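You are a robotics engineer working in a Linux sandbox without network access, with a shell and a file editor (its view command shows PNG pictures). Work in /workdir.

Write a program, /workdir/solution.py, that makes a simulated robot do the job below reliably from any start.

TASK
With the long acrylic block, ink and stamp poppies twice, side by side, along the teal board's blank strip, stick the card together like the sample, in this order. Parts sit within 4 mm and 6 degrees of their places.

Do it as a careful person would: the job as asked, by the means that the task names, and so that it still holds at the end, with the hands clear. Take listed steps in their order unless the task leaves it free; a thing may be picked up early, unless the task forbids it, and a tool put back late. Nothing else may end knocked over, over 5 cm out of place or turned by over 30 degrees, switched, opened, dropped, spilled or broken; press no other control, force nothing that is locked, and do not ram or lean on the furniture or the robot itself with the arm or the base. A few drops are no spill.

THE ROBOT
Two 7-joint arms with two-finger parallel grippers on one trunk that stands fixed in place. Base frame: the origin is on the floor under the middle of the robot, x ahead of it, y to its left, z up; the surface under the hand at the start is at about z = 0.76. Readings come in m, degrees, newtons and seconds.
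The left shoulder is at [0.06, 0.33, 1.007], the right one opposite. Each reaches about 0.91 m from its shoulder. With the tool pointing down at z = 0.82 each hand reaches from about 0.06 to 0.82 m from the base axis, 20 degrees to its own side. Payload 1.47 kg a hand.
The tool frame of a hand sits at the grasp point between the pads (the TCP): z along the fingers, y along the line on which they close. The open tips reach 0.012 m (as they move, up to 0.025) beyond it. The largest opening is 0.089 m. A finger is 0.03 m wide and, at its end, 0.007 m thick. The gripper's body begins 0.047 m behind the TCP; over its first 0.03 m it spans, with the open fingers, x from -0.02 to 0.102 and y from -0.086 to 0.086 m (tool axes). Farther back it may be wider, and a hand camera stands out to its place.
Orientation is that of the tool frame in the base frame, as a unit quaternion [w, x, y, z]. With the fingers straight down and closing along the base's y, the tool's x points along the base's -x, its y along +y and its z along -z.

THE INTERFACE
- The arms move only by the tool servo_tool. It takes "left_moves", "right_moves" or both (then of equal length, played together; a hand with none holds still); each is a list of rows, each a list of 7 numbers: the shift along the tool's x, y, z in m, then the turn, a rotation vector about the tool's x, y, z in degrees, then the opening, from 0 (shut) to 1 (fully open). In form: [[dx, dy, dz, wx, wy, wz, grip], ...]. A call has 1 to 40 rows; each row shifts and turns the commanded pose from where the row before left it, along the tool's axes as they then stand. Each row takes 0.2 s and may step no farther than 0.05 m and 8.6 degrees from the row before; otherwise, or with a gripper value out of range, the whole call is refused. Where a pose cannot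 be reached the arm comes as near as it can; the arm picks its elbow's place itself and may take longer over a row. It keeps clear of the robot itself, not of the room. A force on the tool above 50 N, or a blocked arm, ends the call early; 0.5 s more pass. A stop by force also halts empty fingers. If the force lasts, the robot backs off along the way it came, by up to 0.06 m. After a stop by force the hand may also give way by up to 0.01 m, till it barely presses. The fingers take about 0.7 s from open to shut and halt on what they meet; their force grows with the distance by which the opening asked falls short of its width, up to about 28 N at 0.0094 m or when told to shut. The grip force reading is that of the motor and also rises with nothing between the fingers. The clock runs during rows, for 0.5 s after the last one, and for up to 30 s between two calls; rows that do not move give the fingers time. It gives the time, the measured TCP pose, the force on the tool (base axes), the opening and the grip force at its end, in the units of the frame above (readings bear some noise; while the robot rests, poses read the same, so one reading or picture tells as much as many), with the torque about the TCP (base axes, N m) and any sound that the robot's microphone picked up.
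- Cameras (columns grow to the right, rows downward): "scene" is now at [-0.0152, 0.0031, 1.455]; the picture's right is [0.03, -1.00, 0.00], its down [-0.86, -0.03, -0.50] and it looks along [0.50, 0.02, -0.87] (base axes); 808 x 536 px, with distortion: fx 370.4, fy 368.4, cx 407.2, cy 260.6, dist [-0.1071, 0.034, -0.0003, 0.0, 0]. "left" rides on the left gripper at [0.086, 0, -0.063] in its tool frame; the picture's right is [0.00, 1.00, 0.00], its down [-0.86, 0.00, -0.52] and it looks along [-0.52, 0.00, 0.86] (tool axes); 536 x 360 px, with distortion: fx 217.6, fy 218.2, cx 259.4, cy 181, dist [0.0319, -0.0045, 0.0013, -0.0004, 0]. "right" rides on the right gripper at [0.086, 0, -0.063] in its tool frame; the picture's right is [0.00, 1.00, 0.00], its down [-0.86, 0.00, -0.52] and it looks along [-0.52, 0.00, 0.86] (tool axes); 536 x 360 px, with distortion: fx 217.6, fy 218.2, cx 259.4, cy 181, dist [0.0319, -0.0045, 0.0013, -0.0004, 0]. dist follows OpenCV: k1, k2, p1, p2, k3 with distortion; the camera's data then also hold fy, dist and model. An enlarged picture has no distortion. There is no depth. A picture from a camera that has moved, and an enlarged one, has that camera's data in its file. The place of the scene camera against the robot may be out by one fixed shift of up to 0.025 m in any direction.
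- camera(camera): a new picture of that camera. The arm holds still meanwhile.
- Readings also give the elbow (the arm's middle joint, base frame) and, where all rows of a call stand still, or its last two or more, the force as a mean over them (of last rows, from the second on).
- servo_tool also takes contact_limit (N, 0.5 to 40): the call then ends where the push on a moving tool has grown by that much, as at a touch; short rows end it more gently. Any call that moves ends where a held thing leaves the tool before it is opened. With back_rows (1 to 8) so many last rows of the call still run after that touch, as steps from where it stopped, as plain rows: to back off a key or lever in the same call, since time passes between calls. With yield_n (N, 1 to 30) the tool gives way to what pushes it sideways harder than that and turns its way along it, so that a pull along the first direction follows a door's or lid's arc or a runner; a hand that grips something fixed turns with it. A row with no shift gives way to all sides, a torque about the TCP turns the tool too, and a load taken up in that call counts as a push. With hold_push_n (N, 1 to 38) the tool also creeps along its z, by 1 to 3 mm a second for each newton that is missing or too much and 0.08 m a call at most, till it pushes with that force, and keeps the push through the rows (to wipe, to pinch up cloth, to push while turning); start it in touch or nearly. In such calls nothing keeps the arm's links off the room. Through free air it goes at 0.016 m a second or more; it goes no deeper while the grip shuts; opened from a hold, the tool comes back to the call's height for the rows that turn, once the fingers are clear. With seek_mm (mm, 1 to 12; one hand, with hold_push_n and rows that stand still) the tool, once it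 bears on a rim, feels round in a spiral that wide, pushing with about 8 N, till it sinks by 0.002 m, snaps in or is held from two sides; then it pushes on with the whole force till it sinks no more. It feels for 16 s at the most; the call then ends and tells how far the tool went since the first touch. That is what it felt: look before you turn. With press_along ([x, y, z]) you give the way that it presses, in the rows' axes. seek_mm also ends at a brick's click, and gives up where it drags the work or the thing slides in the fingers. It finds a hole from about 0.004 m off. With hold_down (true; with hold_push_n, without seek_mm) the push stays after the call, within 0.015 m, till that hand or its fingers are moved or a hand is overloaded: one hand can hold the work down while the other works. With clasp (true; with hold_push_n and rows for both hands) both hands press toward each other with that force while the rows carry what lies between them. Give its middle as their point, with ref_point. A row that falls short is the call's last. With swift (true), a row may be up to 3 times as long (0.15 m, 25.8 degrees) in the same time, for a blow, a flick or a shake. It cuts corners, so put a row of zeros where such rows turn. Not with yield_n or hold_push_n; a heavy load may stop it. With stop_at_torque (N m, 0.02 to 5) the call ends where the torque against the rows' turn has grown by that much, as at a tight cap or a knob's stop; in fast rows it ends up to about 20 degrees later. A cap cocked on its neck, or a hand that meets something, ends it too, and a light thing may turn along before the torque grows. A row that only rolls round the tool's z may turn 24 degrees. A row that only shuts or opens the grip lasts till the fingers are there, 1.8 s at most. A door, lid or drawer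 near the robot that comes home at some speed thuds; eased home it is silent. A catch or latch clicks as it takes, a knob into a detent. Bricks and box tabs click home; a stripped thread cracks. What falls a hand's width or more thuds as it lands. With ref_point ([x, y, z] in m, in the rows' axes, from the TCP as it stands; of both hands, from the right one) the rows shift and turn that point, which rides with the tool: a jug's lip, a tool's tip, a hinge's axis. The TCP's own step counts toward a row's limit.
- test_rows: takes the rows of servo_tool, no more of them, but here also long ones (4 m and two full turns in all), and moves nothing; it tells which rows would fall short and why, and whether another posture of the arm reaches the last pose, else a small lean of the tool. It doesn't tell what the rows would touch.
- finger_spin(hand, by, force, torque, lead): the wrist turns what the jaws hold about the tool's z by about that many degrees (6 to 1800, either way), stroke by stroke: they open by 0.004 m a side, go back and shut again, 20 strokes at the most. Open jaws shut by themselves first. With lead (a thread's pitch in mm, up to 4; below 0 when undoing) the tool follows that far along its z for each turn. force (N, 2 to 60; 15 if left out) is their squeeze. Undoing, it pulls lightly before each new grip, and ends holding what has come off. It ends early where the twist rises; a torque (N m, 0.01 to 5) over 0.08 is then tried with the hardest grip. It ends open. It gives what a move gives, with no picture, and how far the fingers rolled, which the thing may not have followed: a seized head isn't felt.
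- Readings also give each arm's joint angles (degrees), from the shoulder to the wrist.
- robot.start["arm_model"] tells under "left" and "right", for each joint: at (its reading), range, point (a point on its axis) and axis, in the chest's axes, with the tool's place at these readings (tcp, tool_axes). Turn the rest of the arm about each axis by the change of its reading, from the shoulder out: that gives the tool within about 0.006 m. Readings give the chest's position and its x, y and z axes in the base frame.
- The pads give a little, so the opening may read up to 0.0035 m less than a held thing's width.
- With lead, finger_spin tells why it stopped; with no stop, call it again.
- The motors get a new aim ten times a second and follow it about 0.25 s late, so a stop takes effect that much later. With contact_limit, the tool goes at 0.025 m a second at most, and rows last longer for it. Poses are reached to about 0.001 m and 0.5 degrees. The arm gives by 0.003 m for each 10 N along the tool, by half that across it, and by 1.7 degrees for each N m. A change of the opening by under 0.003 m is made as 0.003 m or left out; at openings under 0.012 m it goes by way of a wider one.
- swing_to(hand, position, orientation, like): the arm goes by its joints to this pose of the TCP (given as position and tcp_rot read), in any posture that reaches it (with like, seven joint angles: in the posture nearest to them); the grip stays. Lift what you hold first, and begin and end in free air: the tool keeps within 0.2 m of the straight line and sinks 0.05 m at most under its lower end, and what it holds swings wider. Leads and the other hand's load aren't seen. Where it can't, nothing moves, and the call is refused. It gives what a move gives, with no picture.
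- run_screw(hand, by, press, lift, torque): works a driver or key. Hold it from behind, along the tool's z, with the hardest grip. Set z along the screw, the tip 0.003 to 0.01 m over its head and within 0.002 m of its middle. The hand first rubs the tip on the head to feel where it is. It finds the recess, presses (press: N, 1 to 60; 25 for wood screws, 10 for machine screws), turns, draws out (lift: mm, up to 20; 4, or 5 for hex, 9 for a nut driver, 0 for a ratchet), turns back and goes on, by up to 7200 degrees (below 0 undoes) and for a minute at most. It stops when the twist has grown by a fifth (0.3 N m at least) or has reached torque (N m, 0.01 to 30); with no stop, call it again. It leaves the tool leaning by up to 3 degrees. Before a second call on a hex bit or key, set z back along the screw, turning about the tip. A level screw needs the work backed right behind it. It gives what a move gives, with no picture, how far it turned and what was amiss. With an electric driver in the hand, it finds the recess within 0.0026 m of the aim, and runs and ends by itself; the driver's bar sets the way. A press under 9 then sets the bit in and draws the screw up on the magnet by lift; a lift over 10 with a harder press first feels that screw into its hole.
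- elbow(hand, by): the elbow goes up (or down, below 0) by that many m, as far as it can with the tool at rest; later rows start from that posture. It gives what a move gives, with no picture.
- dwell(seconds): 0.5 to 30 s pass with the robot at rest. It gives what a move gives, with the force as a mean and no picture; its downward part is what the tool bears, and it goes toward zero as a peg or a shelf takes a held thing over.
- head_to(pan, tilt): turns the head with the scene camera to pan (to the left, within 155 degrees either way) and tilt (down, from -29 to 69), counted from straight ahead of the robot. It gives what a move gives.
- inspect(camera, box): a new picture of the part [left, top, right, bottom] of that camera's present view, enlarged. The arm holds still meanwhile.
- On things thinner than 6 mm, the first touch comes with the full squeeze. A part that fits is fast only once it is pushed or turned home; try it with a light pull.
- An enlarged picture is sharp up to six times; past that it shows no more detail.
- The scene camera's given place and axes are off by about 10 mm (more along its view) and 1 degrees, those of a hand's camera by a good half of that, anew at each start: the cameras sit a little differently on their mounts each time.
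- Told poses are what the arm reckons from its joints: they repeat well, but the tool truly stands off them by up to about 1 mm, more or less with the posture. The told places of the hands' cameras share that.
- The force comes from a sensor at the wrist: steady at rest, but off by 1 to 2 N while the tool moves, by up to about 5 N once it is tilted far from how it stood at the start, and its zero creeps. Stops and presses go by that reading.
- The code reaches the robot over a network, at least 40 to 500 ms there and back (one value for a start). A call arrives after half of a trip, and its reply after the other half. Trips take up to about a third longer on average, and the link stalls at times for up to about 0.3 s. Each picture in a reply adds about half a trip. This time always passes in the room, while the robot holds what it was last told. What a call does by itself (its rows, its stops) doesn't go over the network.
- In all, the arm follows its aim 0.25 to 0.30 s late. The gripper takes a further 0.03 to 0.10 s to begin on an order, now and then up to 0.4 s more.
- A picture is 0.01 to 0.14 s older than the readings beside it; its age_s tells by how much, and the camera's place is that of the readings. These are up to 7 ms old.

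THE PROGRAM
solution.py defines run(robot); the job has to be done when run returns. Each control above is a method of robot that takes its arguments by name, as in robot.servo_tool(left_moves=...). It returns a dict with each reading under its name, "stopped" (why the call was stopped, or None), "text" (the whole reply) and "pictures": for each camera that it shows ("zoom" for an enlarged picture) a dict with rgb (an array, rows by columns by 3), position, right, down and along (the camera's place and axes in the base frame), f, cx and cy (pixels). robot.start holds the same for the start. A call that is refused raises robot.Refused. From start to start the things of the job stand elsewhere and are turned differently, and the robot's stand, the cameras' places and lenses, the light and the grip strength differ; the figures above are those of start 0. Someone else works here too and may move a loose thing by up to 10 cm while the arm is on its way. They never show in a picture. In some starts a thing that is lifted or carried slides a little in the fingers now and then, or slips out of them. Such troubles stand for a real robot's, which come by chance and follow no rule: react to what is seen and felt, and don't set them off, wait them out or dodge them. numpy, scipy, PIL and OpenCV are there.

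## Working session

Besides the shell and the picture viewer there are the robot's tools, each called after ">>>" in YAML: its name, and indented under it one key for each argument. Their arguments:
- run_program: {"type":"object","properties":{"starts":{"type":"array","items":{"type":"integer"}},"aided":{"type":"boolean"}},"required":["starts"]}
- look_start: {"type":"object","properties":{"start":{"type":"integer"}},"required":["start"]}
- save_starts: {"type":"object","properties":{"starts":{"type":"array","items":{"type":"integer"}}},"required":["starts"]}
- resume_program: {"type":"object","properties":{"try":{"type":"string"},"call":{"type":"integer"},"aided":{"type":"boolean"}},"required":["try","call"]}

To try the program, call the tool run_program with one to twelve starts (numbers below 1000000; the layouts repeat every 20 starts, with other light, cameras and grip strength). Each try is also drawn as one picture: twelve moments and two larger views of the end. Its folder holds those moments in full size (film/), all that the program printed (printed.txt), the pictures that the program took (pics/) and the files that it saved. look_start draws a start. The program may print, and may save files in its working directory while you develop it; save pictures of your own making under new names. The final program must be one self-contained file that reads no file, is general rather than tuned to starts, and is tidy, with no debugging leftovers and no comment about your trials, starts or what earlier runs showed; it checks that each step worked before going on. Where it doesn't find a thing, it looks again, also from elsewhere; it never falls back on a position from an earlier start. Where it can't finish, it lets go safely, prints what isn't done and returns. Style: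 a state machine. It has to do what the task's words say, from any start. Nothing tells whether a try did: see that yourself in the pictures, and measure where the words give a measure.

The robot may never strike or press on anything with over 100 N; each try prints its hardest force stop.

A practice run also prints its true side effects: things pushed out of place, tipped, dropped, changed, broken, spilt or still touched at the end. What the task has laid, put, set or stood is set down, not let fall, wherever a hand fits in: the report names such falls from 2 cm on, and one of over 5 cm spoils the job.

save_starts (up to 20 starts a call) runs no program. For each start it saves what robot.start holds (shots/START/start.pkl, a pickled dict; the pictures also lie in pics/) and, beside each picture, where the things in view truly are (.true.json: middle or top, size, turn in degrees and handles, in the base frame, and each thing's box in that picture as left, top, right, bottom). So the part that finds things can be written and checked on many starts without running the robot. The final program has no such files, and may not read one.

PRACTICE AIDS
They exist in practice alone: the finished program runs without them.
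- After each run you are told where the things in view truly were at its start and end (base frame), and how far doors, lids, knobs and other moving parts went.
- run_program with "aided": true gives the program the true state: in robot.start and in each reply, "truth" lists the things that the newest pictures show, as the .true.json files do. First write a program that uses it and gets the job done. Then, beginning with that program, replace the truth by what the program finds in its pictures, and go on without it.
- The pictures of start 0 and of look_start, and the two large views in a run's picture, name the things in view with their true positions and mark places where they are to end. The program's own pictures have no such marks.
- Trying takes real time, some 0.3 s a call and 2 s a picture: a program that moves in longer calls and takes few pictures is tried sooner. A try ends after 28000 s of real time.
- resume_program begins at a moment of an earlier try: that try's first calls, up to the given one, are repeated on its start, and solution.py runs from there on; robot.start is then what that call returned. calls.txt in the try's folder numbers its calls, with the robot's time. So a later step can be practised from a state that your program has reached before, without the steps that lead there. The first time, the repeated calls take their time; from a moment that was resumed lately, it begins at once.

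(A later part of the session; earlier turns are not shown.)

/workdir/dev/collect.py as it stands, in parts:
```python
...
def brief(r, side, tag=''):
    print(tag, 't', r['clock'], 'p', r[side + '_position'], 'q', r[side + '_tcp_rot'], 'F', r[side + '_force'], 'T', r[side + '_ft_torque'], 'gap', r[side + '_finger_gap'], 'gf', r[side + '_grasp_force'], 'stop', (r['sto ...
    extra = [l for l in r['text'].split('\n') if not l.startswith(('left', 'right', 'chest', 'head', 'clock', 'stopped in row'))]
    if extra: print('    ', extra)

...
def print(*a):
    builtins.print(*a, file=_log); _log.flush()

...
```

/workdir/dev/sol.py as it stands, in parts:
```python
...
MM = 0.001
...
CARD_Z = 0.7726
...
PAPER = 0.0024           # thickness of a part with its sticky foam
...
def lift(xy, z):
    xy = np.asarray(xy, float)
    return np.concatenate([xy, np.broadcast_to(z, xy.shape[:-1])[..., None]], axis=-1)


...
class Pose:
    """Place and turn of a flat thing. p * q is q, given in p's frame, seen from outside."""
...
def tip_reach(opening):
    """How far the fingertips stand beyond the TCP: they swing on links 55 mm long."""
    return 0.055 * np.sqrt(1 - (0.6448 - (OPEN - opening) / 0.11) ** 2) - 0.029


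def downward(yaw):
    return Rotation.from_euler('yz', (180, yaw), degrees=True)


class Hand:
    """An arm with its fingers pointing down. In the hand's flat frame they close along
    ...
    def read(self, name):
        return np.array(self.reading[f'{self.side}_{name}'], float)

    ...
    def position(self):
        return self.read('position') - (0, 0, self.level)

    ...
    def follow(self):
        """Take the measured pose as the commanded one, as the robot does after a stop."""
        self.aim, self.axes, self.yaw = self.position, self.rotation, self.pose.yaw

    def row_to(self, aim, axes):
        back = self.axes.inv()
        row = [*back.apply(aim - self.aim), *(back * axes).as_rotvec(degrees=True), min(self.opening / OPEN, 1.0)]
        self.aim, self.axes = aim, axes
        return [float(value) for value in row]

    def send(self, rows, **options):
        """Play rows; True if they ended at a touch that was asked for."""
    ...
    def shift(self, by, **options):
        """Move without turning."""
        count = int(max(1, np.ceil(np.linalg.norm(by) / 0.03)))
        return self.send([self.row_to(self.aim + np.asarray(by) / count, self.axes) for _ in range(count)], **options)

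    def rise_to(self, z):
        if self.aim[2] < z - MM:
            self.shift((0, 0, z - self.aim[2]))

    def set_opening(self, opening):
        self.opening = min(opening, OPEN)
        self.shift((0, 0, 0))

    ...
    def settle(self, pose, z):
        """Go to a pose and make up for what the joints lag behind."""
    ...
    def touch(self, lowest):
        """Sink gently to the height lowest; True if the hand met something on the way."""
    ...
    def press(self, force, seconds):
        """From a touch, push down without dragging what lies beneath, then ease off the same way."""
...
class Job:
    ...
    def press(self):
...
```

```bash
cd /workdir; cat > dev/brief.sh <<'E'
#!/bin/bash
# brief.sh run from-pattern nlines
awk -v p="$2" '$0 ~ p {f=1} f' $1/log.txt | grep -v "^   pic\|settle off" | head -${3:-60} | cut -c1-${4:-140}
E
chmod +x dev/brief.sh; grep -n -E "^(PRESS|RECOVER)|true cream|true teal|true sample|match pale|SETBACK|STOP" runs/021_start0/log.txt | awk -F: '$1>200' | cut -c1-120 | head -70
```

```text
288:   match pale (294.4,59.9,0.1) rel (0.5,0.0,0.0) q 0.92
289:PRESS strip call 225 t 291.4 cpu 23
296:   match pale (293.9,59.9,0.1) rel (0.0,0.0,0.0) q 0.96
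297:   match pale (285.4,62.5,-0.5) rel (-8.5,2.6,-0.6) q 0.72
302:   match pale (294.4,60.4,0.1) rel (0.5,0.5,0.0) q 0.98
303:   match pale (284.8,69.3,-0.5) rel (-9.1,9.4,-0.6) q 0.74
308:   match pale (294.4,59.1,0.1) rel (0.5,-0.8,0.0) q 0.95
309:   match pale (287.5,72.7,-1.7) rel (-6.4,12.9,-1.8) q 0.71
313:   match pale (294.4,59.1,0.1) rel (0.5,-0.8,0.0) q 0.93
323:      true teal layout board: (334, 60, 769, -90, 0)
324:      true sample card easel: (403, 60, 831, -90, 0)
351:   match pale (293.9,59.4,0.1) rel (0.0,-0.5,0.0) q 0.95
352:PRESS lower border call 297 t 375.8 cpu 26
358:   match pale (293.4,59.4,-0.3) rel (-0.5,-0.5,-0.4) q 0.95
359:   match pale (281.3,62.2,-0.6) rel (-12.5,2.4,-0.6) q 0.52
367:      true cream card base: (294, 60, 782, -90, 11)
371:   match pale (292.7,53.1,1.1) rel (-1.1,-6.8,1.0) q 0.69
372:   match pale (282.2,62.5,4.7) rel (-11.6,2.6,4.6) q 0.61
376:      true cream card base: (292, 59, 773, -88, 1)
382:      true cream card base: (293, 59, 773, -88, 1)
387:   match pale (291.4,56.8,1.5) rel (-2.4,-3.0,1.4) q 0.90
388:   match pale (281.0,71.5,0.8) rel (-12.9,11.6,0.8) q 0.65
392:   match pale (291.4,58.0,1.7) rel (-2.4,-1.8,1.6) q 0.89
394:   match pale (291.4,57.5,1.4) rel (-2.4,-2.4,1.4) q 0.87
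396:   match pale (291.4,57.5,1.1) rel (0.0,0.0,-0.3) q 0.88
400:   match pale (291.9,58.0,1.7) rel (0.5,0.5,0.6) q 0.89
436:      true cream card base: (289, 59, 773, -88, 1)
442:   match pale (288.9,58.5,0.7) rel (-2.5,1.0,-0.4) q 0.67
443:PRESS upper border call 377 t 469.7 cpu 31
451:   match pale (289.4,57.9,1.7) rel (-2.0,0.5,0.6) q 0.62
452:   match pale (289.7,62.0,0.1) rel (-1.7,4.5,-1.0) q 0.78
456:      true cream card base: (290, 59, 773, -88, 1)
458:   match pale (289.7,57.9,1.7) rel (-1.8,0.5,0.6) q 0.67
459:   match pale (287.7,62.0,-0.3) rel (-3.7,4.6,-1.4) q 0.76
464:      true cream card base: (288, 59, 773, -88, 1)
466:   match pale (289.4,57.4,1.7) rel (-2.0,-0.0,0.6) q 0.65
467:   match pale (285.3,62.1,-0.5) rel (-6.1,4.7,-1.6) q 0.74
473:      true cream card base: (287, 58, 773, -88, 1)
475:   match pale (288.7,57.4,2.5) rel (-2.7,-0.0,1.4) q 0.66
476:   match pale (282.2,60.7,-0.3) rel (-9.2,3.4,-1.4) q 0.73
478:      true cream card base: (288, 58, 773, -88, 1)
482:      true cream card base: (287, 58, 773, -87, 1)
483:   SETBACK press the card clings to the fingers
484:RECOVER upper border call 409 t 507.9 cpu 32
507:   match pale (286.5,57.1,2.1) rel (-5.0,-0.3,1.0) q 0.63
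509:   match pale (287.5,56.5,2.3) rel (-4.0,-1.0,1.3) q 0.71
511:   match pale (287.5,56.5,2.0) rel (0.0,0.0,-0.3) q 0.72
515:   match pale (286.2,56.9,2.0) rel (-1.3,0.5,0.0) q 0.62
545:      true cream card base: (286, 58, 773, -87, 1)
574:      true cream card base: (286, 58, 773, -88, 1)
581:   match pale (286.6,57.7,2.1) rel (-0.8,1.5,0.6) q 0.71
582:PRESS orange poppy call 465 t 584.1 cpu 39
589:      true cream card base: (287, 57, 773, -87, 0)
591:      true cream card base: (287, 58, 773, -87, 0)
597:      true cream card base: (286, 58, 781, -87, 10)
603:      true cream card base: (285, 58, 781, -87, 9)
604:   match pale (287.9,63.8,0.9) rel (0.6,7.5,-0.6) q 0.82
605:   match pale (274.9,54.0,0.1) rel (-12.6,-1.9,-1.4) q 0.63
703:      true sample card easel: (404, 60, 831, -91, 0)
769:   SETBACK find the orange poppy is not seen clearly
770:RECOVER orange poppy call 546 t 706.3 cpu 47
861:      true sample card easel: (406, 60, 831, -92, 0)
885:      true sample card easel: (406, 59, 831, -92, 0)
909:      true sample card easel: (409, 59, 832, -92, 1)
912:      true sample card easel: (409, 59, 832, -92, 0)
915:      true sample card easel: (408, 59, 831, -92, 0)
934:   SETBACK find the orange poppy is not seen clearly
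935:RECOVER orange poppy call 609 t 800.9 cpu 55
993:      true sample card easel: (410, 59, 831, -91, 0)
1082:   SETBACK find the orange poppy is not seen clearly
```

```bash
cd /workdir; sed -n '352,381p;560,625p' runs/021_start0/log.txt | grep -v "settle off" | cut -c1-130
```

```text
PRESS lower border call 297 t 375.8 cpu 26
   open 0.0 gap 0.0 gf 21.3 at [273.0, 59.9, 830.7] F [-0.3, -0.3, -0.4]
   touch True at [273.6, 59.6, 800.2] tip 774.9 low 797.3 F [0.0, -0.2, 0.9]
   press 7 [0.0,0.0,-0.3][-0.6,-2.0,10.8] [0.0,0.1,0.0][0.1,0.2,1.0]
   pic 62 call 313
   match pale (293.4,59.4,-0.3) rel (-0.5,-0.5,-0.4) q 0.95
   match pale (281.3,62.2,-0.6) rel (-12.5,2.4,-0.6) q 0.52
      true red dotted border: (274, 61, 774, -90, 0)
   touch True at [272.2, 109.9, 800.3] tip 775.0 low 797.3 F [-0.2, 0.1, 0.9]
      true red dotted border: (274, 61, 774, -90, 1)
   press 6 [0.4,-0.1,-0.7][-1.6,-2.3,10.3] [0.3,0.1,0.0][0.0,0.3,1.2]
      true blank strip: (308, 60, 781, -90, 11)
      true red dotted border: (274, 60, 788, -90, 11)
      true cream card base: (294, 60, 782, -90, 11)
   pic 63 call 327
      true blank strip: (307, 61, 781, -90, 11)
      true red dotted border: (274, 61, 788, -90, 11)
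   match pale (292.7,53.1,1.1) rel (-1.1,-6.8,1.0) q 0.69
   match pale (282.2,62.5,4.7) rel (-11.6,2.6,4.6) q 0.61
      true blank strip: (305, 59, 774, -88, 1)
      true red dotted border: (271, 58, 775, -88, 1)
      true red dotted border: (406, -112, 780, -90, 0)
      true cream card base: (292, 59, 773, -88, 1)
      true blank strip: (306, 60, 774, -88, 1)
      true red dotted border: (271, 59, 775, -88, 1)
   touch True at [274.0, 10.5, 801.4] tip 776.1 low 797.3 F [0.0, -0.2, 1.3]
      true red dotted border: (272, 59, 775, -88, 1)
      true orange paper poppy: (250, 5, 787, -90, 1)
   pic 91 call 457
   see orange poppy (248.7,4.2,-0.2) q 0.89 near (248.9,3.1,1.3) base 785.4 card (-40.1,-51.0,-1.7)
   held (0.3,-1.0,-233.1) hang 19.8 gap 25.2 gf 18.4
      true orange paper poppy: (250, 4, 787, -88, 1)
   pic 92 call 459
   see orange poppy (248.8,3.0,0.7) q 0.90 near (248.8,3.0,1.5) base 785.4 card (-40.0,-52.2,-0.8)
   held (0.3,-1.0,-233.9) hang 19.8 gap 25.2 gf 18.1
      true blank strip: (299, 59, 774, -87, 1)
      true red dotted border: (265, 58, 775, -87, 1)
      true red dotted border: (336, 59, 774, -89, 1)
      true orange paper poppy: (250, 4, 784, -88, 1)
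      true cream card base: (286, 58, 773, -88, 1)
   touch True at [249.1, 3.3, 802.4] tip 776.5 low 795.5 F [-0.5, -0.6, 0.6]
      true orange paper poppy: (250, 4, 775, -88, 1)
   open 30.3 gap 30.8 gf 0.2 at [249.1, 3.4, 802.4] F [0.1, 0.0, 0.0]
FIND orange poppy call 462 t 578.7 cpu 39
   pic 93 call 465
   see orange poppy (247.9,4.2,0.7) q 0.97 near (248.1,3.6,0.7) base 772.6 card (-40.9,-51.0,-0.8)
   match pale (286.6,57.7,2.1) rel (-0.8,1.5,0.6) q 0.71
PRESS orange poppy call 465 t 584.1 cpu 39
   open 0.0 gap 0.0 gf 22.6 at [248.5, 4.0, 830.3] F [0.5, -0.1, -0.2]
      true blank strip: (300, 59, 775, -87, 0)
      true red dotted border: (266, 57, 775, -87, 0)
      true red dotted border: (337, 59, 775, -88, 0)
      true orange paper poppy: (251, 4, 775, -88, 0)
      true cream card base: (287, 57, 773, -87, 0)
   touch True at [248.5, 3.4, 801.8] tip 776.5 low 797.3 F [0.1, 0.2, 0.6]
      true cream card base: (287, 58, 773, -87, 0)
   press 4 [0.2,0.3,-0.3][-1.8,2.2,9.9] [0.2,0.4,-0.1][0.3,-0.6,1.0]
      true blank strip: (299, 59, 780, -87, 10)
      true red dotted border: (265, 57, 786, -87, 10)
      true red dotted border: (335, 59, 774, -88, 10)
      true orange paper poppy: (250, 4, 789, -88, 10)
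      true cream card base: (286, 58, 781, -87, 10)
   pic 94 call 478
      true blank strip: (299, 59, 780, -87, 9)
      true red dotted border: (265, 57, 786, -87, 9)
      true red dotted border: (335, 59, 774, -88, 9)
      true orange paper poppy: (250, 4, 789, -88, 9)
      true cream card base: (285, 58, 781, -87, 9)
   match pale (287.9,63.8,0.9) rel (0.6,7.5,-0.6) q 0.82
   match pale (274.9,54.0,0.1) rel (-12.6,-1.9,-1.4) q 0.63
FIND orange poppy call 478 t 601.7 cpu 40
      true blank strip: (299, 59, 775, -87, 1)
      true red dotted border: (265, 57, 775, -87, 1)
      true red dotted border: (336, 59, 774, -88, 1)
      true orange paper poppy: (250, 5, 914, -89, 0)
      true orange paper poppy: (242, -11, 804, -17, 0)
   pic 95 call 481
   see orange poppy None q 0.52 near (247.9,4.2,0.7) base 772.6
      true orange paper poppy: (243, -11, 913, -17, 0)
      true orange paper poppy: (231, -25, 913, -88, 0)
   pic 96 call 484
   see orange poppy None q 0.53 near (247.9,4.2,0.7) base 760.0
   see orange poppy None q 0.54 near (247.9,4.2,0.7) base 772.6
   see orange poppy None q 0.54 near (247.9,4.2,0.7) base 778.8
      true orange paper poppy: (274, -105, 913, -87, 0)
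   pic 97 call 486
   see orange poppy None q 0.54 near (247.9,4.2,0.7) base 760.0
   see orange poppy None q 0.55 near (247.9,4.2,0.7) base 772.6
   see orange poppy None q 0.56 near (247.9,4.2,0.7) base 778.8
      true orange paper poppy: (269, 65, 913, -87, 0)
```

```bash
cd /workdir; for r in 1 10; do echo "== $r"; grep -n -E "^(PRESS|RECOVER)|true cream|true teal|true sample|SETBACK|STOP|cal " runs/021_start$r/log.txt | cut -c1-100 | tail -22; done; grep -A8 "^FIND orange" runs/021_start10/log.txt | tail -9 | cut -c1-140
```

```text
== 1
23:      true cream card base: (295, 10, 772, -90, 0)
38:   cal left (294.6,8.8,-0.3) level -0.7 fix [-0.7, -1.5, 0.9, 3.5, 4.1, 2.1]
53:   cal right (295.0,9.2,-0.3) level -0.8 fix [-2.8, 7.1, 8.2, 1.3, -6.7, 1.2]
348:PRESS strip call 218 t 243.1 cpu 32
407:PRESS lower border call 282 t 307.1 cpu 35
468:PRESS upper border call 344 t 371.1 cpu 38
530:PRESS orange poppy call 417 t 451.2 cpu 41
578:PRESS red poppy call 457 t 494.5 cpu 42
602:      true sample card easel: (403, 10, 831, -90, 0)
603:      true teal layout board: (334, 10, 769, -90, 0)
632:PRESS banner call 498 t 533.9 cpu 43
637:      true cream card base: (294, 10, 772, -90, 0)
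699:PRESS orange poppy's centre call 564 t 595.7 cpu 46
712:      true cream card base: (293, 9, 780, -90, 6)
725:      true cream card base: (293, 8, 773, -90, 0)
744:      true cream card base: (292, 8, 773, -89, 0)
745:      true teal layout board: (333, 10, 769, -90, 0)
746:      true sample card easel: (402, 10, 831, -90, 0)
781:      true cream card base: (293, 7, 773, -89, 0)
791:      true cream card base: (293, 7, 773, -90, 1)
805:PRESS red poppy's centre call 614 t 641.7 cpu 48
811:      true cream card base: (293, 7, 772, -90, 1)
== 10
10:      true sample card easel: (454, -40, 831, -90, 0)
12:      true teal layout board: (385, -40, 769, -90, 0)
13:      true cream card base: (345, -40, 772, -90, 0)
38:   cal left (344.7,-38.4,-0.0) level -1.0 fix [0.5, 0.8, -8.1, 6.5, 2.4, -0.3]
53:   cal right (344.8,-39.4,-0.4) level -0.9 fix [-3.1, 1.7, 1.1, 3.6, 1.5, 17.2]
283:PRESS strip call 218 t 241.1 cpu 23
317:      true sample card easel: (453, -40, 831, -90, 0)
342:      true cream card base: (344, -40, 772, -90, 0)
348:PRESS lower border call 284 t 306.5 cpu 26
383:      true teal layout board: (384, -40, 769, -90, 0)
416:PRESS upper border call 347 t 370.7 cpu 30
483:PRESS orange poppy call 412 t 446.4 cpu 32
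530:PRESS red poppy call 454 t 485.4 cpu 33
553:      true cream card base: (343, -40, 772, -90, 0)
582:PRESS banner call 497 t 527.1 cpu 35
615:      true teal layout board: (383, -40, 769, -90, 0)
616:      true sample card easel: (452, -40, 831, -90, 0)
654:PRESS orange poppy's centre call 568 t 591.9 cpu 37
723:PRESS red poppy's centre call 619 t 638.4 cpu 38
FIND orange poppy's centre call 583 t 606.2 cpu 37
   pic 106 call 586
   see orange poppy's centre (305.8,-90.5,-0.0) q 0.82 near (305.8,-90.3,-0.0) base 775.0 card (-38.8,-52.2,-0.0)
   match pale (344.2,-38.4,0.6) rel (-0.5,-0.0,0.6) q 0.78
NEXT orange poppy's centre call 586 t 608.6 cpu 38
FIND red poppy's centre call 586 t 608.6 cpu 38
   pic 107 call 589
   see red poppy's centre (327.2,159.9,-0.0) q 0.87 near (328.7,159.6,-0.0) base 778.8 card (-17.5,198.2,0.0)
PICK red poppy's centre call 589 t 613.1 cpu 38
```

```bash
cd /workdir; cat > dev/exp1.py <<'E'

def tr(r, w):
    return [(*(round(v*1000) for v in t['centre']), t.get('yaw'), t.get('tilt')) for t in r.get('truth', []) if w in t['name']]
def run(robot):
    h = Hand(robot, 'left'); h.level = -0.001
    h.yaw = 200; h.follow(); h.opening = 0.037
    robot.camera(camera='left')
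    pose = h.pose; print(pose.xy, pose.yaw)
    w = 0.0253
    for force, secs in ((0, 0), (2, 0.5), (4, 0.5), (10, 1.5), (20, 5)):
        if force:
            z = CARD_Z + PAPER + tip_reach(0)
            h.rise_to(z + 8*MM); h.set_opening(0); h.settle(pose, z + 4*MM); h.touch(z - 3*MM); h.press(force, secs); h.rise_to(z + 6*MM)
            h.set_opening(w + 12*MM)
        z = CARD_Z + tip_reach(w)
        h.settle(pose, z + 5*MM); h.touch(z - 4*MM); h.shift((0, 0, 0.0014)); h.set_opening(w - 4*MM)
        z0 = h.aim[2]; print('== force', force, 'gap', h.read('finger_gap'), h.read('grasp_force'))
        tare = h.read('force')
        for dz in (4, 10, 20, 30):
            h.rise_to(z0 + dz*MM); h.reading = robot.dwell(seconds=0.5)
            print('  ', dz, (h.read('force') - tare).round(2), tr(h.reading, 'orange paper'), tr(h.reading, 'cream'))
        h.touch(z0 - 2*MM); h.set_opening(w + 12*MM); h.rise_to(z0 + 0.02)
        print('  ', tr(h.reading, 'orange paper'), tr(h.reading, 'cream'))
E
cat dev/sol.py dev/exp1.py > solution.py
```

```text
(no output)
```

>>> resume_program:
  try: "021_start10"
  call: 412
  aided: true

```text
start 10: the program ran to its end; ended at 584 s after 132 calls; force stops 0; side effects: none; picture: runs/022_start10/film.png
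truly, at the start (base frame, m): long acrylic block middle [0.539, -0.444, 0.772], turned 21.0 degrees; blank strip middle [0.337, -0.212, 0.78], turned -90.0 degrees; red dotted border middle [0.415, -0.212, 0.78], turned -90.0 degrees; red dotted border middle [0.457, -0.212, 0.78], turned -90.0 degrees; green banner middle [0.453, 0.12, 0.78], turned -90.0 degrees; red paper poppy middle [0.393, 0.158, 0.78], turned -90.0 degrees; orange paper poppy middle [0.393, 0.086, 0.78], turned -90.0 degrees; black poppy centre middle [0.329, 0.158, 0.781], turned -90.0 degrees; black poppy centre middle [0.329, 0.086, 0.781], turned -90.0 degrees; sample card easel middle [0.454, -0.04, 0.831], turned -90.0 degrees; black ink pad middle [0.403, -0.387, 0.769], turned -2.0 degrees; teal layout board middle [0.385, -0.04, 0.769], turned -90.0 degrees; cream card base middle [0.345, -0.04, 0.772], turned -90.0 degrees; poppy field cling stamp middle [0.54, -0.444, 0.762], turned -159.0 degrees; grid paper middle [0.686, -0.002, 0.763], its own corners [[0.547, 0.214, 0.763], [0.546, -0.218, 0.763], [0.825, -0.219, 0.763], [0.826, 0.213, 0.763]], 100% lying open; white card strip middle [0.702, -0.005, 0.765], its own corners [[0.675, 0.066, 0.766], [0.672, -0.074, 0.765], [0.729, -0.075, 0.765], [0.732, 0.064, 0.766]], 100% lying open
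truly, at the end (base frame, m): long acrylic block middle [0.54, -0.444, 0.772], turned 20.0 degrees; blank strip middle [0.358, -0.04, 0.774], turned -90.0 degrees; red dotted border middle [0.323, -0.039, 0.774], turned -90.0 degrees; red dotted border middle [0.394, -0.04, 0.774], turned -90.0 degrees; green banner middle [0.452, 0.12, 0.78], turned -90.0 degrees; red paper poppy middle [0.392, 0.158, 0.78], turned -90.0 degrees; orange paper poppy middle [0.305, -0.092, 0.774], turned -121.0 degrees; black poppy centre middle [0.328, 0.158, 0.781], turned -90.0 degrees; black poppy centre middle [0.328, 0.086, 0.781], turned -90.0 degrees; cream card base middle [0.344, -0.04, 0.772], turned -90.0 degrees; teal layout board middle [0.384, -0.04, 0.769], turned -90.0 degrees; sample card easel middle [0.453, -0.04, 0.831], turned -90.0 degrees; black ink pad middle [0.402, -0.385, 0.769], turned -3.0 degrees; stamp cleaner spray trigger middle [0.548, -0.72, 0.94], turned to -0.0 degrees (shut 0.0, open 20.0); poppy field cling stamp middle [0.54, -0.444, 0.762], turned -160.0 degrees; grid paper middle [0.686, -0.002, 0.763], its own corners [[0.547, 0.214, 0.763], [0.546, -0.218, 0.763], [0.825, -0.219, 0.763], [0.826, 0.213, 0.763]], 100% lying open
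truly, parts that move: plate of the stamping platform turns from 0 (shut) to 108 (open) degrees: -0.2 at the start, -0.2 to -0.2 on the way, -0.2 at the end; stamp cleaner spray trigger turns from 0 (shut) to 20 (open) degrees: -0 at the start, -0 to -0 on the way, -0 at the end
[ 0.3041 -0.0915] 91.13453508910074
== force 0 gap 0.0208 0.0
   4 [ 0.  -0.1  0.1] [(305, -92, 774, -90.0, 0)] [(344, -40, 772, -90.0, 0)]
   10 [ 0.2  0.1 -0.2] [(305, -92, 774, -90.0, 0)] [(344, -40, 772, -90.0, 0)]
   20 [0.3 0.1 0.1] [(305, -92, 774, -90.0, 0)] [(344, -40, 772, -90.0, 0)]
   30 [0.2 0.  0.1] [(305, -92, 774, -90.0, 0)] [(344, -40, 772, -90.0, 0)]
   [(305, -92, 774, -90.0, 0)] [(344, -40, 772, -90.0, 0)]
== force 2 gap 0.0208 0.1
   4 [-0.2 -0.1 -0.2] [(305, -92, 774, -122.0, 0)] [(344, -40, 772, -90.0, 0)]
   10 [-0.1 -0.2 -0.1] [(305, -92, 774, -122.0, 0)] [(344, -40, 772, -90.0, 0)]
   20 [-0.1 -0.2 -0.1] [(305, -92, 774, -122.0, 0)] [(344, -40, 772, -90.0, 0)]
   30 [-0.1 -0.2 -0.1] [(305, -92, 774, -122.0, 0)] [(344, -40, 772, -90.0, 0)]
   [(305, -92, 774, -121.0, 0)] [(344, -40, 772, -90.0, 0)]
== force 4 gap 0.0208 0.1
   4 [-0.2 -0.1  0. ] [(305, -92, 774, -121.0, 0)] [(344, -40, 772, -90.0, 0)]
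   10 [-0.1  0.1 -0.1] [(305, -92, 774, -121.0, 0)] [(344, -40, 772, -90.0, 0)]
   20 [-0.3  0.  -0.3] [(305, -92, 774, -121.0, 0)] [(344, -40, 772, -90.0, 0)]
   30 [ 0.1 -0.1  0. ] [(305, -92, 774, -121.0, 0)] [(344, -40, 772, -90.0, 0)]
   [(305, -92, 774, -121.0, 0)] [(344, -40, 772, -90.0, 0)]
== force 10 gap 0.0208 0.1
   4 [-0.2  0.1  0.2] [(304, -92, 774, -121.0, 0)] [(344, -40, 772, -90.0, 0)]
   10 [-0.2 -0.1  0.1] [(304, -92, 774, -121.0, 0)] [(344, -40, 772, -90.0, 0)]
   20 [0. 0. 0.] [(304, -92, 774, -121.0, 0)] [(344, -40, 772, -90.0, 0)]
   30 [-0.4  0.1 -0.1] [(304, -92, 774, -121.0, 0)] [(344, -40, 772, -90.0, 0)]
   [(305, -92, 774, -121.0, 0)] [(344, -40, 772, -90.0, 0)]
== force 20 gap 0.0208 0.1
   4 [ 0.2 -0.3 -0.2] [(305, -92, 774, -121.0, 0)] [(344, -40, 772, -90.0, 0)]
   10 [ 0.3  0.  -0.2] [(305, -92, 774, -121.0, 0)] [(344, -40, 772, -90.0, 0)]
   20 [ 0.1 -0.1 -0.3] [(305, -92, 774, -121.0, 0)] [(344, -40, 772, -90.0, 0)]
   30 [ 0.3  0.1 -0.2] [(305, -92, 774, -121.0, 0)] [(344, -40, 772, -90.0, 0)]
   [(305, -92, 774, -121.0, 0)] [(344, -40, 772, -90.0, 0)]
```

```bash
cd /workdir; sed -i 's/pose = h.pose; print(pose.xy, pose.yaw)/pose = Pose(h.pose.xy, 162); h.move((pose, h.aim[2]))/; s/((0, 0), (2, 0.5), (4, 0.5), (10, 1.5), (20, 5))/((2, 0.5), (4, 0.5), (10, 1.5), (20, 5))/' dev/exp1.py; cat dev/sol.py dev/exp1.py > solution.py
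```

```text
(no output)
```

>>> resume_program:
  try: "021_start10"
  call: 412
  aided: true

```text
start 10: the program ran to its end; ended at 576 s after 124 calls; force stops 0; side effects: none; picture: runs/023_start10/film.png
truly, at the start (base frame, m): long acrylic block middle [0.539, -0.444, 0.772], turned 21.0 degrees; blank strip middle [0.337, -0.212, 0.78], turned -90.0 degrees; red dotted border middle [0.415, -0.212, 0.78], turned -90.0 degrees; red dotted border middle [0.457, -0.212, 0.78], turned -90.0 degrees; green banner middle [0.453, 0.12, 0.78], turned -90.0 degrees; red paper poppy middle [0.393, 0.158, 0.78], turned -90.0 degrees; orange paper poppy middle [0.393, 0.086, 0.78], turned -90.0 degrees; black poppy centre middle [0.329, 0.158, 0.781], turned -90.0 degrees; black poppy centre middle [0.329, 0.086, 0.781], turned -90.0 degrees; sample card easel middle [0.454, -0.04, 0.831], turned -90.0 degrees; black ink pad middle [0.403, -0.387, 0.769], turned -2.0 degrees; teal layout board middle [0.385, -0.04, 0.769], turned -90.0 degrees; cream card base middle [0.345, -0.04, 0.772], turned -90.0 degrees; poppy field cling stamp middle [0.54, -0.444, 0.762], turned -159.0 degrees; grid paper middle [0.686, -0.002, 0.763], its own corners [[0.547, 0.214, 0.763], [0.546, -0.218, 0.763], [0.825, -0.219, 0.763], [0.826, 0.213, 0.763]], 100% lying open; white card strip middle [0.702, -0.005, 0.765], its own corners [[0.675, 0.066, 0.766], [0.672, -0.074, 0.765], [0.729, -0.075, 0.765], [0.732, 0.064, 0.766]], 100% lying open
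truly, at the end (base frame, m): long acrylic block middle [0.54, -0.444, 0.772], turned 20.0 degrees; blank strip middle [0.349, -0.064, 0.775], turned -90.0 degrees; red dotted border middle [0.314, -0.064, 0.775], turned -89.0 degrees; red dotted border middle [0.386, -0.063, 0.775], turned -89.0 degrees; green banner middle [0.452, 0.12, 0.78], turned -90.0 degrees; red paper poppy middle [0.392, 0.158, 0.78], turned -90.0 degrees; orange paper poppy middle [0.297, -0.116, 0.776], turned -89.0 degrees; black poppy centre middle [0.328, 0.158, 0.781], turned -90.0 degrees; black poppy centre middle [0.328, 0.086, 0.781], turned -90.0 degrees; cream card base middle [0.336, -0.064, 0.773], turned -89.0 degrees; teal layout board middle [0.384, -0.04, 0.769], turned -90.0 degrees; sample card easel middle [0.453, -0.04, 0.831], turned -90.0 degrees; black ink pad middle [0.402, -0.385, 0.769], turned -3.0 degrees; stamp cleaner spray trigger middle [0.548, -0.72, 0.94], turned to -0.0 degrees (shut 0.0, open 20.0); poppy field cling stamp middle [0.54, -0.444, 0.762], turned -160.0 degrees; grid paper middle [0.686, -0.002, 0.763], its own corners [[0.547, 0.214, 0.763], [0.546, -0.218, 0.763], [0.825, -0.219, 0.763], [0.826, 0.213, 0.763]], 100% lying open
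truly, parts that move: stamp cleaner spray trigger turns from 0 (shut) to 20 (open) degrees: -0 at the start, -0 to -0 on the way, -0 at the end
== force 2 gap 0.0208 0.0
   4 [-0.1  0.  -0.4] [(304, -92, 774, -90.0, 0)] [(344, -40, 772, -90.0, 0)]
   10 [-0.1 -0.1 -0.3] [(304, -92, 774, -90.0, 0)] [(344, -40, 772, -90.0, 0)]
   20 [-0.3 -0.1 -0.2] [(304, -92, 774, -90.0, 0)] [(344, -40, 772, -90.0, 0)]
   30 [-0.4  0.1 -0.2] [(304, -92, 774, -90.0, 0)] [(344, -40, 772, -90.0, 0)]
   [(304, -92, 774, -90.0, 0)] [(344, -40, 772, -90.0, 0)]
== force 4 gap 0.0208 0.0
   4 [ 0.1  0.  -0.3] [(304, -92, 774, -90.0, 0)] [(344, -40, 772, -90.0, 0)]
   10 [-0.2  0.1 -0.2] [(304, -92, 774, -90.0, 0)] [(344, -40, 772, -90.0, 0)]
   20 [-0.1 -0.1 -0.2] [(304, -92, 774, -90.0, 0)] [(344, -40, 772, -90.0, 0)]
   30 [-0.2  0.  -0.2] [(304, -92, 774, -90.0, 0)] [(344, -40, 772, -90.0, 0)]
   [(304, -92, 774, -90.0, 0)] [(344, -40, 772, -90.0, 0)]
== force 10 gap 0.0208 0.0
   4 [ 0.   0.3 -0.1] [(299, -110, 775, -90.0, 1)] [(338, -57, 773, -90.0, 1)]
   10 [ 0.1  0.  -0.3] [(299, -110, 775, -90.0, 1)] [(338, -57, 773, -90.0, 1)]
   20 [ 0.   0.3 -0.5] [(299, -110, 775, -90.0, 1)] [(338, -57, 773, -90.0, 1)]
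   30 [ 0.2  0.1 -0.1] [(299, -110, 775, -90.0, 1)] [(338, -57, 773, -90.0, 1)]
   [(298, -115, 776, -89.0, 1)] [(336, -62, 773, -89.0, 1)]
== force 20 gap 0.0208 0.1
   4 [0.3 0.  0. ] [(298, -113, 776, -90.0, 1)] [(337, -61, 773, -90.0, 1)]
   10 [ 0.1 -0.1  0. ] [(298, -113, 776, -90.0, 1)] [(337, -61, 773, -90.0, 1)]
   20 [0.4 0.1 0. ] [(298, -113, 776, -90.0, 1)] [(337, -61, 773, -90.0, 1)]
   30 [-0.1 -0.1  0. ] [(298, -113, 776, -90.0, 1)] [(337, -61, 773, -90.0, 1)]
   [(297, -116, 776, -89.0, 1)] [(336, -64, 773, -89.0, 1)]
```

```bash
cd /workdir; cat > dev/exp1.py <<'E'

def tr(r, w):
    return [(*(round(v*1000) for v in t['centre']), t.get('yaw'), t.get('tilt')) for t in r.get('truth', []) if w in t['name']]
def run(robot):
    h = Hand(robot, 'left'); h.level = -0.001
    h.yaw = 200; h.follow(); h.opening = 0.037
    robot.camera(camera='left')
    pose = Pose(h.pose.xy, 90); rng = np.random.default_rng(4)
    out = open('exp.txt', 'w')
    z = CARD_Z + PAPER + tip_reach(0)
    h.set_opening(0); h.settle(pose, z + 4*MM); h.touch(z - 3*MM); z = h.position[2]; h.press(10, 1.5); h.rise_to(z + 5*MM)
    up = lambda: tr(h.reading, 'orange paper')[0][2] > 775
    counts = {'plain': [0, 0], 'twist': [0, 0]}
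    for i in range(360):
        name = 'plain' if i % 3 == 0 else 'twist'
        p = pose.xy + rng.uniform(-2, 2, 2) * MM; y = 90 + rng.uniform(-1, 1)
        path = [(5, 0), (2, 0), (0.5, 0)] + [(d, 0) for d in (-0.3, -1.2, -2.0, -2.6, -3.2) for _ in range(3)]
        path += [(-2, 0), (-0.8, 0)] + ([(-0.8, 4), (-0.8, 8), (1, 12), (5, 12)] if name == 'twist' else [(1, 0), (5, 0)])
        if h.pose.yaw > 95: path = [(5, 6)] + path
        h.send([h.row_to(lift(p, z + d*MM), downward(y + t)) for d, t in path])
        stuck = up(); counts[name][0] += stuck; counts[name][1] += 1
        print(name, i, tr(h.reading, 'orange paper'), tr(h.reading,'cream'), 'STUCK' if stuck else '', file=out, flush=True)
        for k in range(4):
            if not up(): break
            y = h.pose.yaw; s = -1 if y > 95 else 1
            h.send([h.row_to(lift(p, z + d*MM), downward(y + s*t)) for d, t in [(2, 0), (0, 0), (-0.8, 0), (-0.8, 0), (-0.8, 4), (-0.8, 8), (1, 12), (5, 12)]])
            print('   free', k, tr(h.reading, 'orange paper'), tr(h.reading,'cream'), file=out, flush=True)
        if up() or abs(tr(h.reading, 'orange paper')[0][0] - 304) > 4: print('lost'); break
    print(counts, tr(h.reading, 'orange paper'), tr(h.reading,'cream'))
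E
cat dev/sol.py dev/exp1.py > solution.py
```

```text
(no output)
```

>>> resume_program:
  try: "021_start10"
  call: 412
  aided: true

```text
start 10: the program ran to its end; ended at 503 s after 21 calls; force stops 0; side effects: pc orange is still touched; picture: runs/024_start10/film.png
truly, at the start (base frame, m): long acrylic block middle [0.539, -0.444, 0.772], turned 21.0 degrees; blank strip middle [0.337, -0.212, 0.78], turned -90.0 degrees; red dotted border middle [0.415, -0.212, 0.78], turned -90.0 degrees; red dotted border middle [0.457, -0.212, 0.78], turned -90.0 degrees; green banner middle [0.453, 0.12, 0.78], turned -90.0 degrees; red paper poppy middle [0.393, 0.158, 0.78], turned -90.0 degrees; orange paper poppy middle [0.393, 0.086, 0.78], turned -90.0 degrees; black poppy centre middle [0.329, 0.158, 0.781], turned -90.0 degrees; black poppy centre middle [0.329, 0.086, 0.781], turned -90.0 degrees; sample card easel middle [0.454, -0.04, 0.831], turned -90.0 degrees; black ink pad middle [0.403, -0.387, 0.769], turned -2.0 degrees; teal layout board middle [0.385, -0.04, 0.769], turned -90.0 degrees; cream card base middle [0.345, -0.04, 0.772], turned -90.0 degrees; poppy field cling stamp middle [0.54, -0.444, 0.762], turned -159.0 degrees; grid paper middle [0.686, -0.002, 0.763], its own corners [[0.547, 0.214, 0.763], [0.546, -0.218, 0.763], [0.825, -0.219, 0.763], [0.826, 0.213, 0.763]], 100% lying open; white card strip middle [0.702, -0.005, 0.765], its own corners [[0.675, 0.066, 0.766], [0.672, -0.074, 0.765], [0.729, -0.075, 0.765], [0.732, 0.064, 0.766]], 100% lying open
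truly, at the end (base frame, m): long acrylic block middle [0.54, -0.444, 0.772], turned 20.0 degrees; blank strip middle [0.358, -0.039, 0.774], turned -90.0 degrees; red dotted border middle [0.323, -0.039, 0.774], turned -90.0 degrees; red dotted border middle [0.394, -0.04, 0.774], turned -90.0 degrees; green banner middle [0.452, 0.12, 0.78], turned -90.0 degrees; red paper poppy middle [0.392, 0.158, 0.78], turned -90.0 degrees; orange paper poppy middle [0.305, -0.092, 0.778], turned -95.0 degrees; black poppy centre middle [0.328, 0.158, 0.781], turned -90.0 degrees; black poppy centre middle [0.328, 0.086, 0.781], turned -90.0 degrees; cream card base middle [0.344, -0.04, 0.772], turned -90.0 degrees; teal layout board middle [0.384, -0.04, 0.769], turned -90.0 degrees; sample card easel middle [0.453, -0.04, 0.831], turned -90.0 degrees; black ink pad middle [0.402, -0.385, 0.769], turned -3.0 degrees; stamp cleaner spray trigger middle [0.548, -0.72, 0.94], turned to -0.0 degrees (shut 0.0, open 20.0); poppy field cling stamp middle [0.54, -0.444, 0.762], turned -160.0 degrees; grid paper middle [0.686, -0.002, 0.763], its own corners [[0.547, 0.214, 0.763], [0.546, -0.218, 0.763], [0.825, -0.219, 0.763], [0.826, 0.213, 0.763]], 100% lying open
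truly, parts that move: stamp cleaner spray trigger turns from 0 (shut) to 20 (open) degrees: -0 at the start, -0 to -0 on the way, -0 at the end
lost
{'plain': [1, 3], 'twist': [0, 4]} [(305, -92, 778, -95.0, 4)] [(344, -40, 772, -90.0, 0)]
```

```bash
cd /workdir; grep -A2 STUCK runs/024_start10/exp.txt | grep -v "^--" | head -40
```

```text
plain 6 [(304, -91, 778, -90.0, 2)] [(344, -40, 774, -90.0, 2)] STUCK
   free 0 [(305, -91, 778, -90.0, 2)] [(344, -39, 774, -90.0, 2)]
   free 1 [(305, -92, 777, -90.0, 2)] [(344, -40, 774, -90.0, 2)]
```

```bash
cd /workdir; tail -6 runs/024_start10/exp.txt
```

```text
twist 5 [(305, -92, 774, -90.0, 0)] [(344, -40, 772, -90.0, 0)] 
plain 6 [(304, -91, 778, -90.0, 2)] [(344, -40, 774, -90.0, 2)] STUCK
   free 0 [(305, -91, 778, -90.0, 2)] [(344, -39, 774, -90.0, 2)]
   free 1 [(305, -92, 777, -90.0, 2)] [(344, -40, 774, -90.0, 2)]
   free 2 [(305, -91, 778, -90.0, 2)] [(344, -39, 774, -90.0, 2)]
   free 3 [(305, -92, 778, -95.0, 4)] [(344, -40, 772, -90.0, 0)]
```

View /workdir/runs/024_start10/film.png

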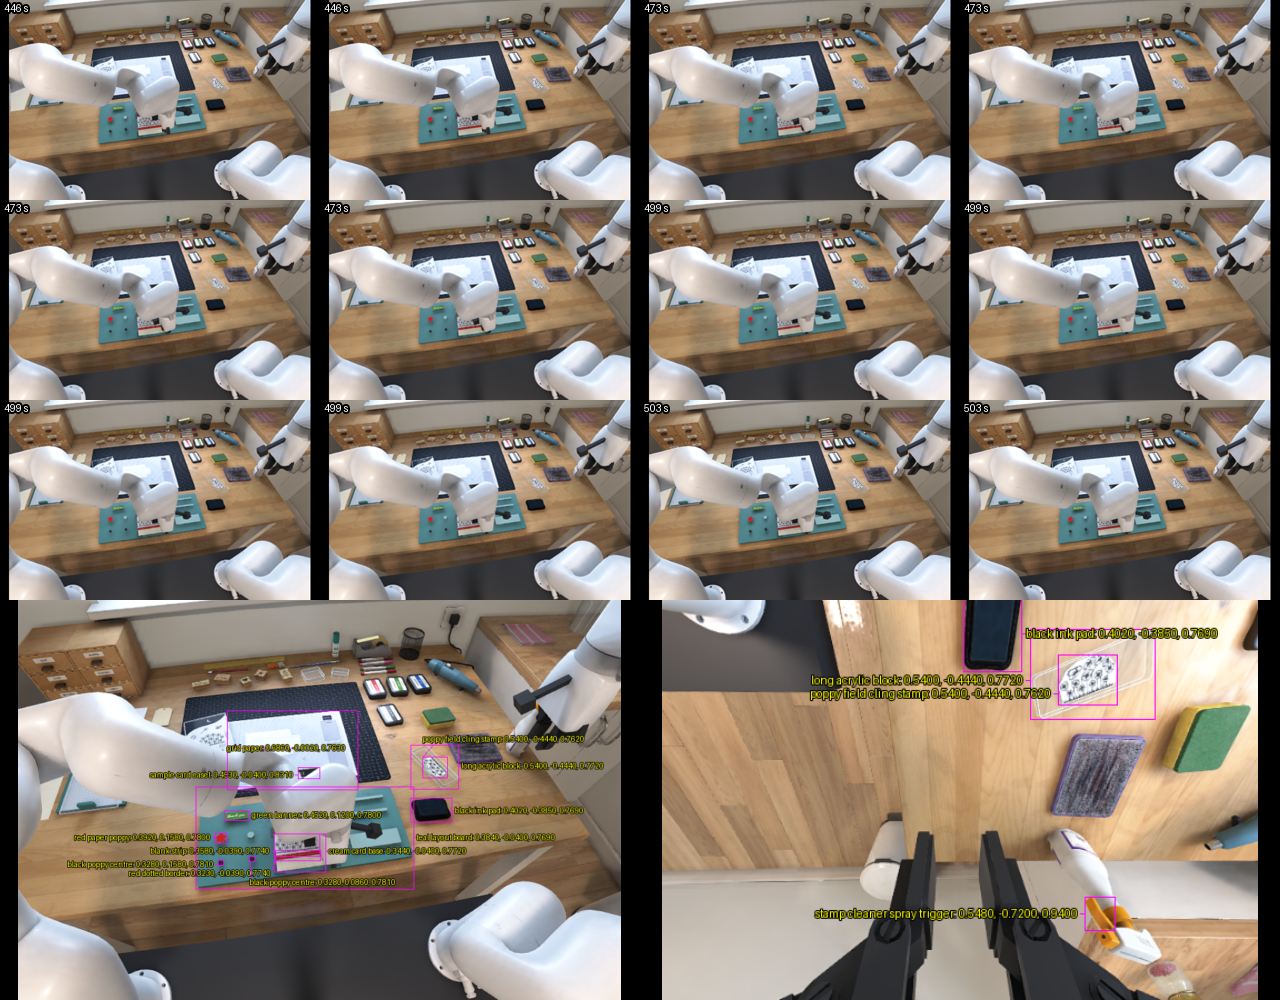

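```bash
cd /workdir; cat > dev/exp1.py <<'E'

def tr(r, w):
    return [(*(round(v*1000) for v in t['centre']), t.get('yaw'), t.get('tilt')) for t in r.get('truth', []) if w in t['name']]
def run(robot):
    h = Hand(robot, 'left'); h.level = -0.001
    h.yaw = 200; h.follow(); h.opening = 0.037
    robot.camera(camera='left')
    centre = h.pose.xy; rng = np.random.default_rng(4)
    out = open('exp.txt', 'w')
    h.set_opening(0)
    up = lambda: tr(h.reading, 'orange paper')[0][2] > 775
    for name, tilt, n in (('x12', (12, 0, 0), 150), ('x4', (4, 0, 0), 80), ('flat', (0, 0, 0), 60)):
        def at(xy, z, yaw):
            axes = downward(yaw) * Rotation.from_rotvec(tilt, degrees=True)
            edge = min((axes.apply((0, s * 0.007 * (tilt[0] > 0), tip_reach(0))) for s in (1, -1)), key=lambda e: e[2])
            return lift(xy, z) - edge, axes
        z = CARD_Z + PAPER
        goal, axes = at(centre, z + 8*MM, 90); a0, r0 = h.aim, h.axes
        h.send([h.row_to(a0 + (goal - a0) * k / 4, r0 * Rotation.from_rotvec((r0.inv() * axes).as_rotvec() * k / 4)) for k in (1, 2, 3, 4)])
        h.touch(h.aim[2] - 12*MM); z += h.position[2] - at(centre, z, 90)[0][2]; print(name, 'surface', z); h.rise_to(h.aim[2] + 5*MM)
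        for i in range(n):
            p = centre + rng.uniform(-2, 2, 2) * MM; y = 90 + rng.uniform(-1, 1)
            path = [5, 2, 0.5] + [d for d in (-0.3, -1.2, -2.0, -2.6, -3.2) for _ in range(3)] + [-2, -0.8, 1, 5]
            h.send([h.row_to(*at(p, z + d*MM, y)) for d in path])
            print(name, i, tr(h.reading, 'orange paper'), tr(h.reading,'cream'), file=out, flush=True)
            if up(): print('STUCK', name, i); return
        print(name, 'clean', n, tr(h.reading, 'orange paper'), tr(h.reading,'cream'))
E
cat dev/sol.py dev/exp1.py > solution.py
```

```text
(no output)
```

>>> resume_program:
  try: "021_start10"
  call: 412
  aided: true

```text
start 10: the program ran to its end; ended at 868 s after 88 calls; force stops 0; side effects: pc orange is still touched; picture: runs/025_start10/film.png
truly, at the start (base frame, m): long acrylic block middle [0.539, -0.444, 0.772], turned 21.0 degrees; blank strip middle [0.337, -0.212, 0.78], turned -90.0 degrees; red dotted border middle [0.415, -0.212, 0.78], turned -90.0 degrees; red dotted border middle [0.457, -0.212, 0.78], turned -90.0 degrees; green banner middle [0.453, 0.12, 0.78], turned -90.0 degrees; red paper poppy middle [0.393, 0.158, 0.78], turned -90.0 degrees; orange paper poppy middle [0.393, 0.086, 0.78], turned -90.0 degrees; black poppy centre middle [0.329, 0.158, 0.781], turned -90.0 degrees; black poppy centre middle [0.329, 0.086, 0.781], turned -90.0 degrees; sample card easel middle [0.454, -0.04, 0.831], turned -90.0 degrees; black ink pad middle [0.403, -0.387, 0.769], turned -2.0 degrees; teal layout board middle [0.385, -0.04, 0.769], turned -90.0 degrees; cream card base middle [0.345, -0.04, 0.772], turned -90.0 degrees; poppy field cling stamp middle [0.54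, -0.444, 0.762], turned -159.0 degrees; grid paper middle [0.686, -0.002, 0.763], its own corners [[0.547, 0.214, 0.763], [0.546, -0.218, 0.763], [0.825, -0.219, 0.763], [0.826, 0.213, 0.763]], 100% lying open; white card strip middle [0.702, -0.005, 0.765], its own corners [[0.675, 0.066, 0.766], [0.672, -0.074, 0.765], [0.729, -0.075, 0.765], [0.732, 0.064, 0.766]], 100% lying open
truly, at the end (base frame, m): long acrylic block middle [0.54, -0.444, 0.772], turned 20.0 degrees; blank strip middle [0.357, -0.04, 0.775], turned -90.0 degrees; red dotted border middle [0.322, -0.04, 0.776], turned -90.0 degrees; red dotted border middle [0.394, -0.04, 0.774], turned -90.0 degrees; green banner middle [0.452, 0.12, 0.78], turned -90.0 degrees; red paper poppy middle [0.392, 0.158, 0.78], turned -90.0 degrees; orange paper poppy middle [0.305, -0.092, 0.777], turned -90.0 degrees; black poppy centre middle [0.328, 0.158, 0.781], turned -90.0 degrees; black poppy centre middle [0.328, 0.086, 0.781], turned -90.0 degrees; cream card base middle [0.344, -0.04, 0.773], turned -90.0 degrees; teal layout board middle [0.384, -0.04, 0.769], turned -90.0 degrees; sample card easel middle [0.453, -0.04, 0.831], turned -90.0 degrees; black ink pad middle [0.402, -0.385, 0.769], turned -3.0 degrees; stamp cleaner spray trigger middle [0.548, -0.72, 0.94], turned to -0.0 degrees (shut 0.0, open 20.0); poppy field cling stamp middle [0.54, -0.444, 0.762], turned -160.0 degrees; grid paper middle [0.686, -0.002, 0.763], its own corners [[0.547, 0.214, 0.763], [0.546, -0.218, 0.763], [0.825, -0.219, 0.763], [0.826, 0.213, 0.763]], 100% lying open
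truly, parts that move: stamp cleaner spray trigger turns from 0 (shut) to 20 (open) degrees: -0 at the start, -0 to -0 on the way, -0 at the end
x12 surface 0.7741275942715591
STUCK x12 82
```

```bash
cd /workdir; cat > dev/exp1.py <<'E'

def tr(r, w):
    return [(*(round(v*1000) for v in t['centre']), t.get('yaw'), t.get('tilt')) for t in r.get('truth', []) if w in t['name']]
def run(robot):
    h = Hand(robot, 'left'); h.level = -0.001
    h.yaw = 200; h.follow(); h.opening = 0.037
    robot.camera(camera='left')
    centre = h.pose.xy; rng = np.random.default_rng(4)
    out = open('exp.txt', 'w')
    def log(*a): print(*a, tr(h.reading, 'orange paper'), tr(h.reading,'cream'), file=out, flush=True)
    h.set_opening(0)
    up = lambda: tr(h.reading, 'orange paper')[0][2] > 775
    def at(xy, z, yaw, tilt):
        axes = downward(yaw) * Rotation.from_rotvec(tilt, degrees=True)
        edge = min((axes.apply((sx * 0.006 * (tilt[1] != 0), s * 0.003 * (tilt[0] != 0), tip_reach(0))) for s in (1, -1) for sx in (1, -1)), key=lambda e: e[2])
        return lift(xy, z) - edge, axes
    def go(goal, axes, n=4):
        a0, r0 = h.aim, h.axes
        h.send([h.row_to(a0 + (goal - a0) * k / n, r0 * Rotation.from_rotvec((r0.inv() * axes).as_rotvec() * k / n)) for k in range(1, n + 1)])
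    for name, tilt, n in (('flat', (0, 0, 0), 80), ('corner', (12, 12, 0), 300)):
        z = CARD_Z + PAPER; count = 0
        go(*at(centre, z + 8*MM, 90, tilt))
        h.touch(h.aim[2] - 12*MM); z += h.position[2] - at(centre, z, 90, tilt)[0][2]; print(name, 'surface', z); h.rise_to(h.aim[2] + 5*MM)
        for i in range(n):
            p = centre + rng.uniform(-2, 2, 2) * MM; y = 90 + rng.uniform(-1, 1)
            path = [5, 2, 0.5] + [d for d in (-0.3, -1.2, -2.0, -2.6, -3.2) for _ in range(3)] + [-2, -0.8, 1, 5]
            h.send([h.row_to(*at(p, z + d*MM, y, tilt)) for d in path])
            log(name, i, ((p - centre)*1000).round(1), 'STUCK' if up() else ''); count += up()
            if up() and name != 'flat': print('STUCK', name, i); return
            for k in range(3):
                if not up(): break
                h.send([h.row_to(*at(p, z + d*MM, y, tilt)) for d in (2, 0, -1.5, -3.2)]); log('   down', h.read('force'))
                h.set_opening(0.0125); log('   opened', h.read('force'), h.read('finger_gap'))
                h.send([h.row_to(*at(p, z + d*MM, y, tilt)) for d in (-1, 2, 5)]); log('   free', k)
                h.set_opening(0)
            if up(): print('lost'); return
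        print(name, count, 'of', n, tr(h.reading, 'orange paper'), tr(h.reading,'cream'))
E
cat dev/sol.py dev/exp1.py > solution.py
```

```text
(no output)
```

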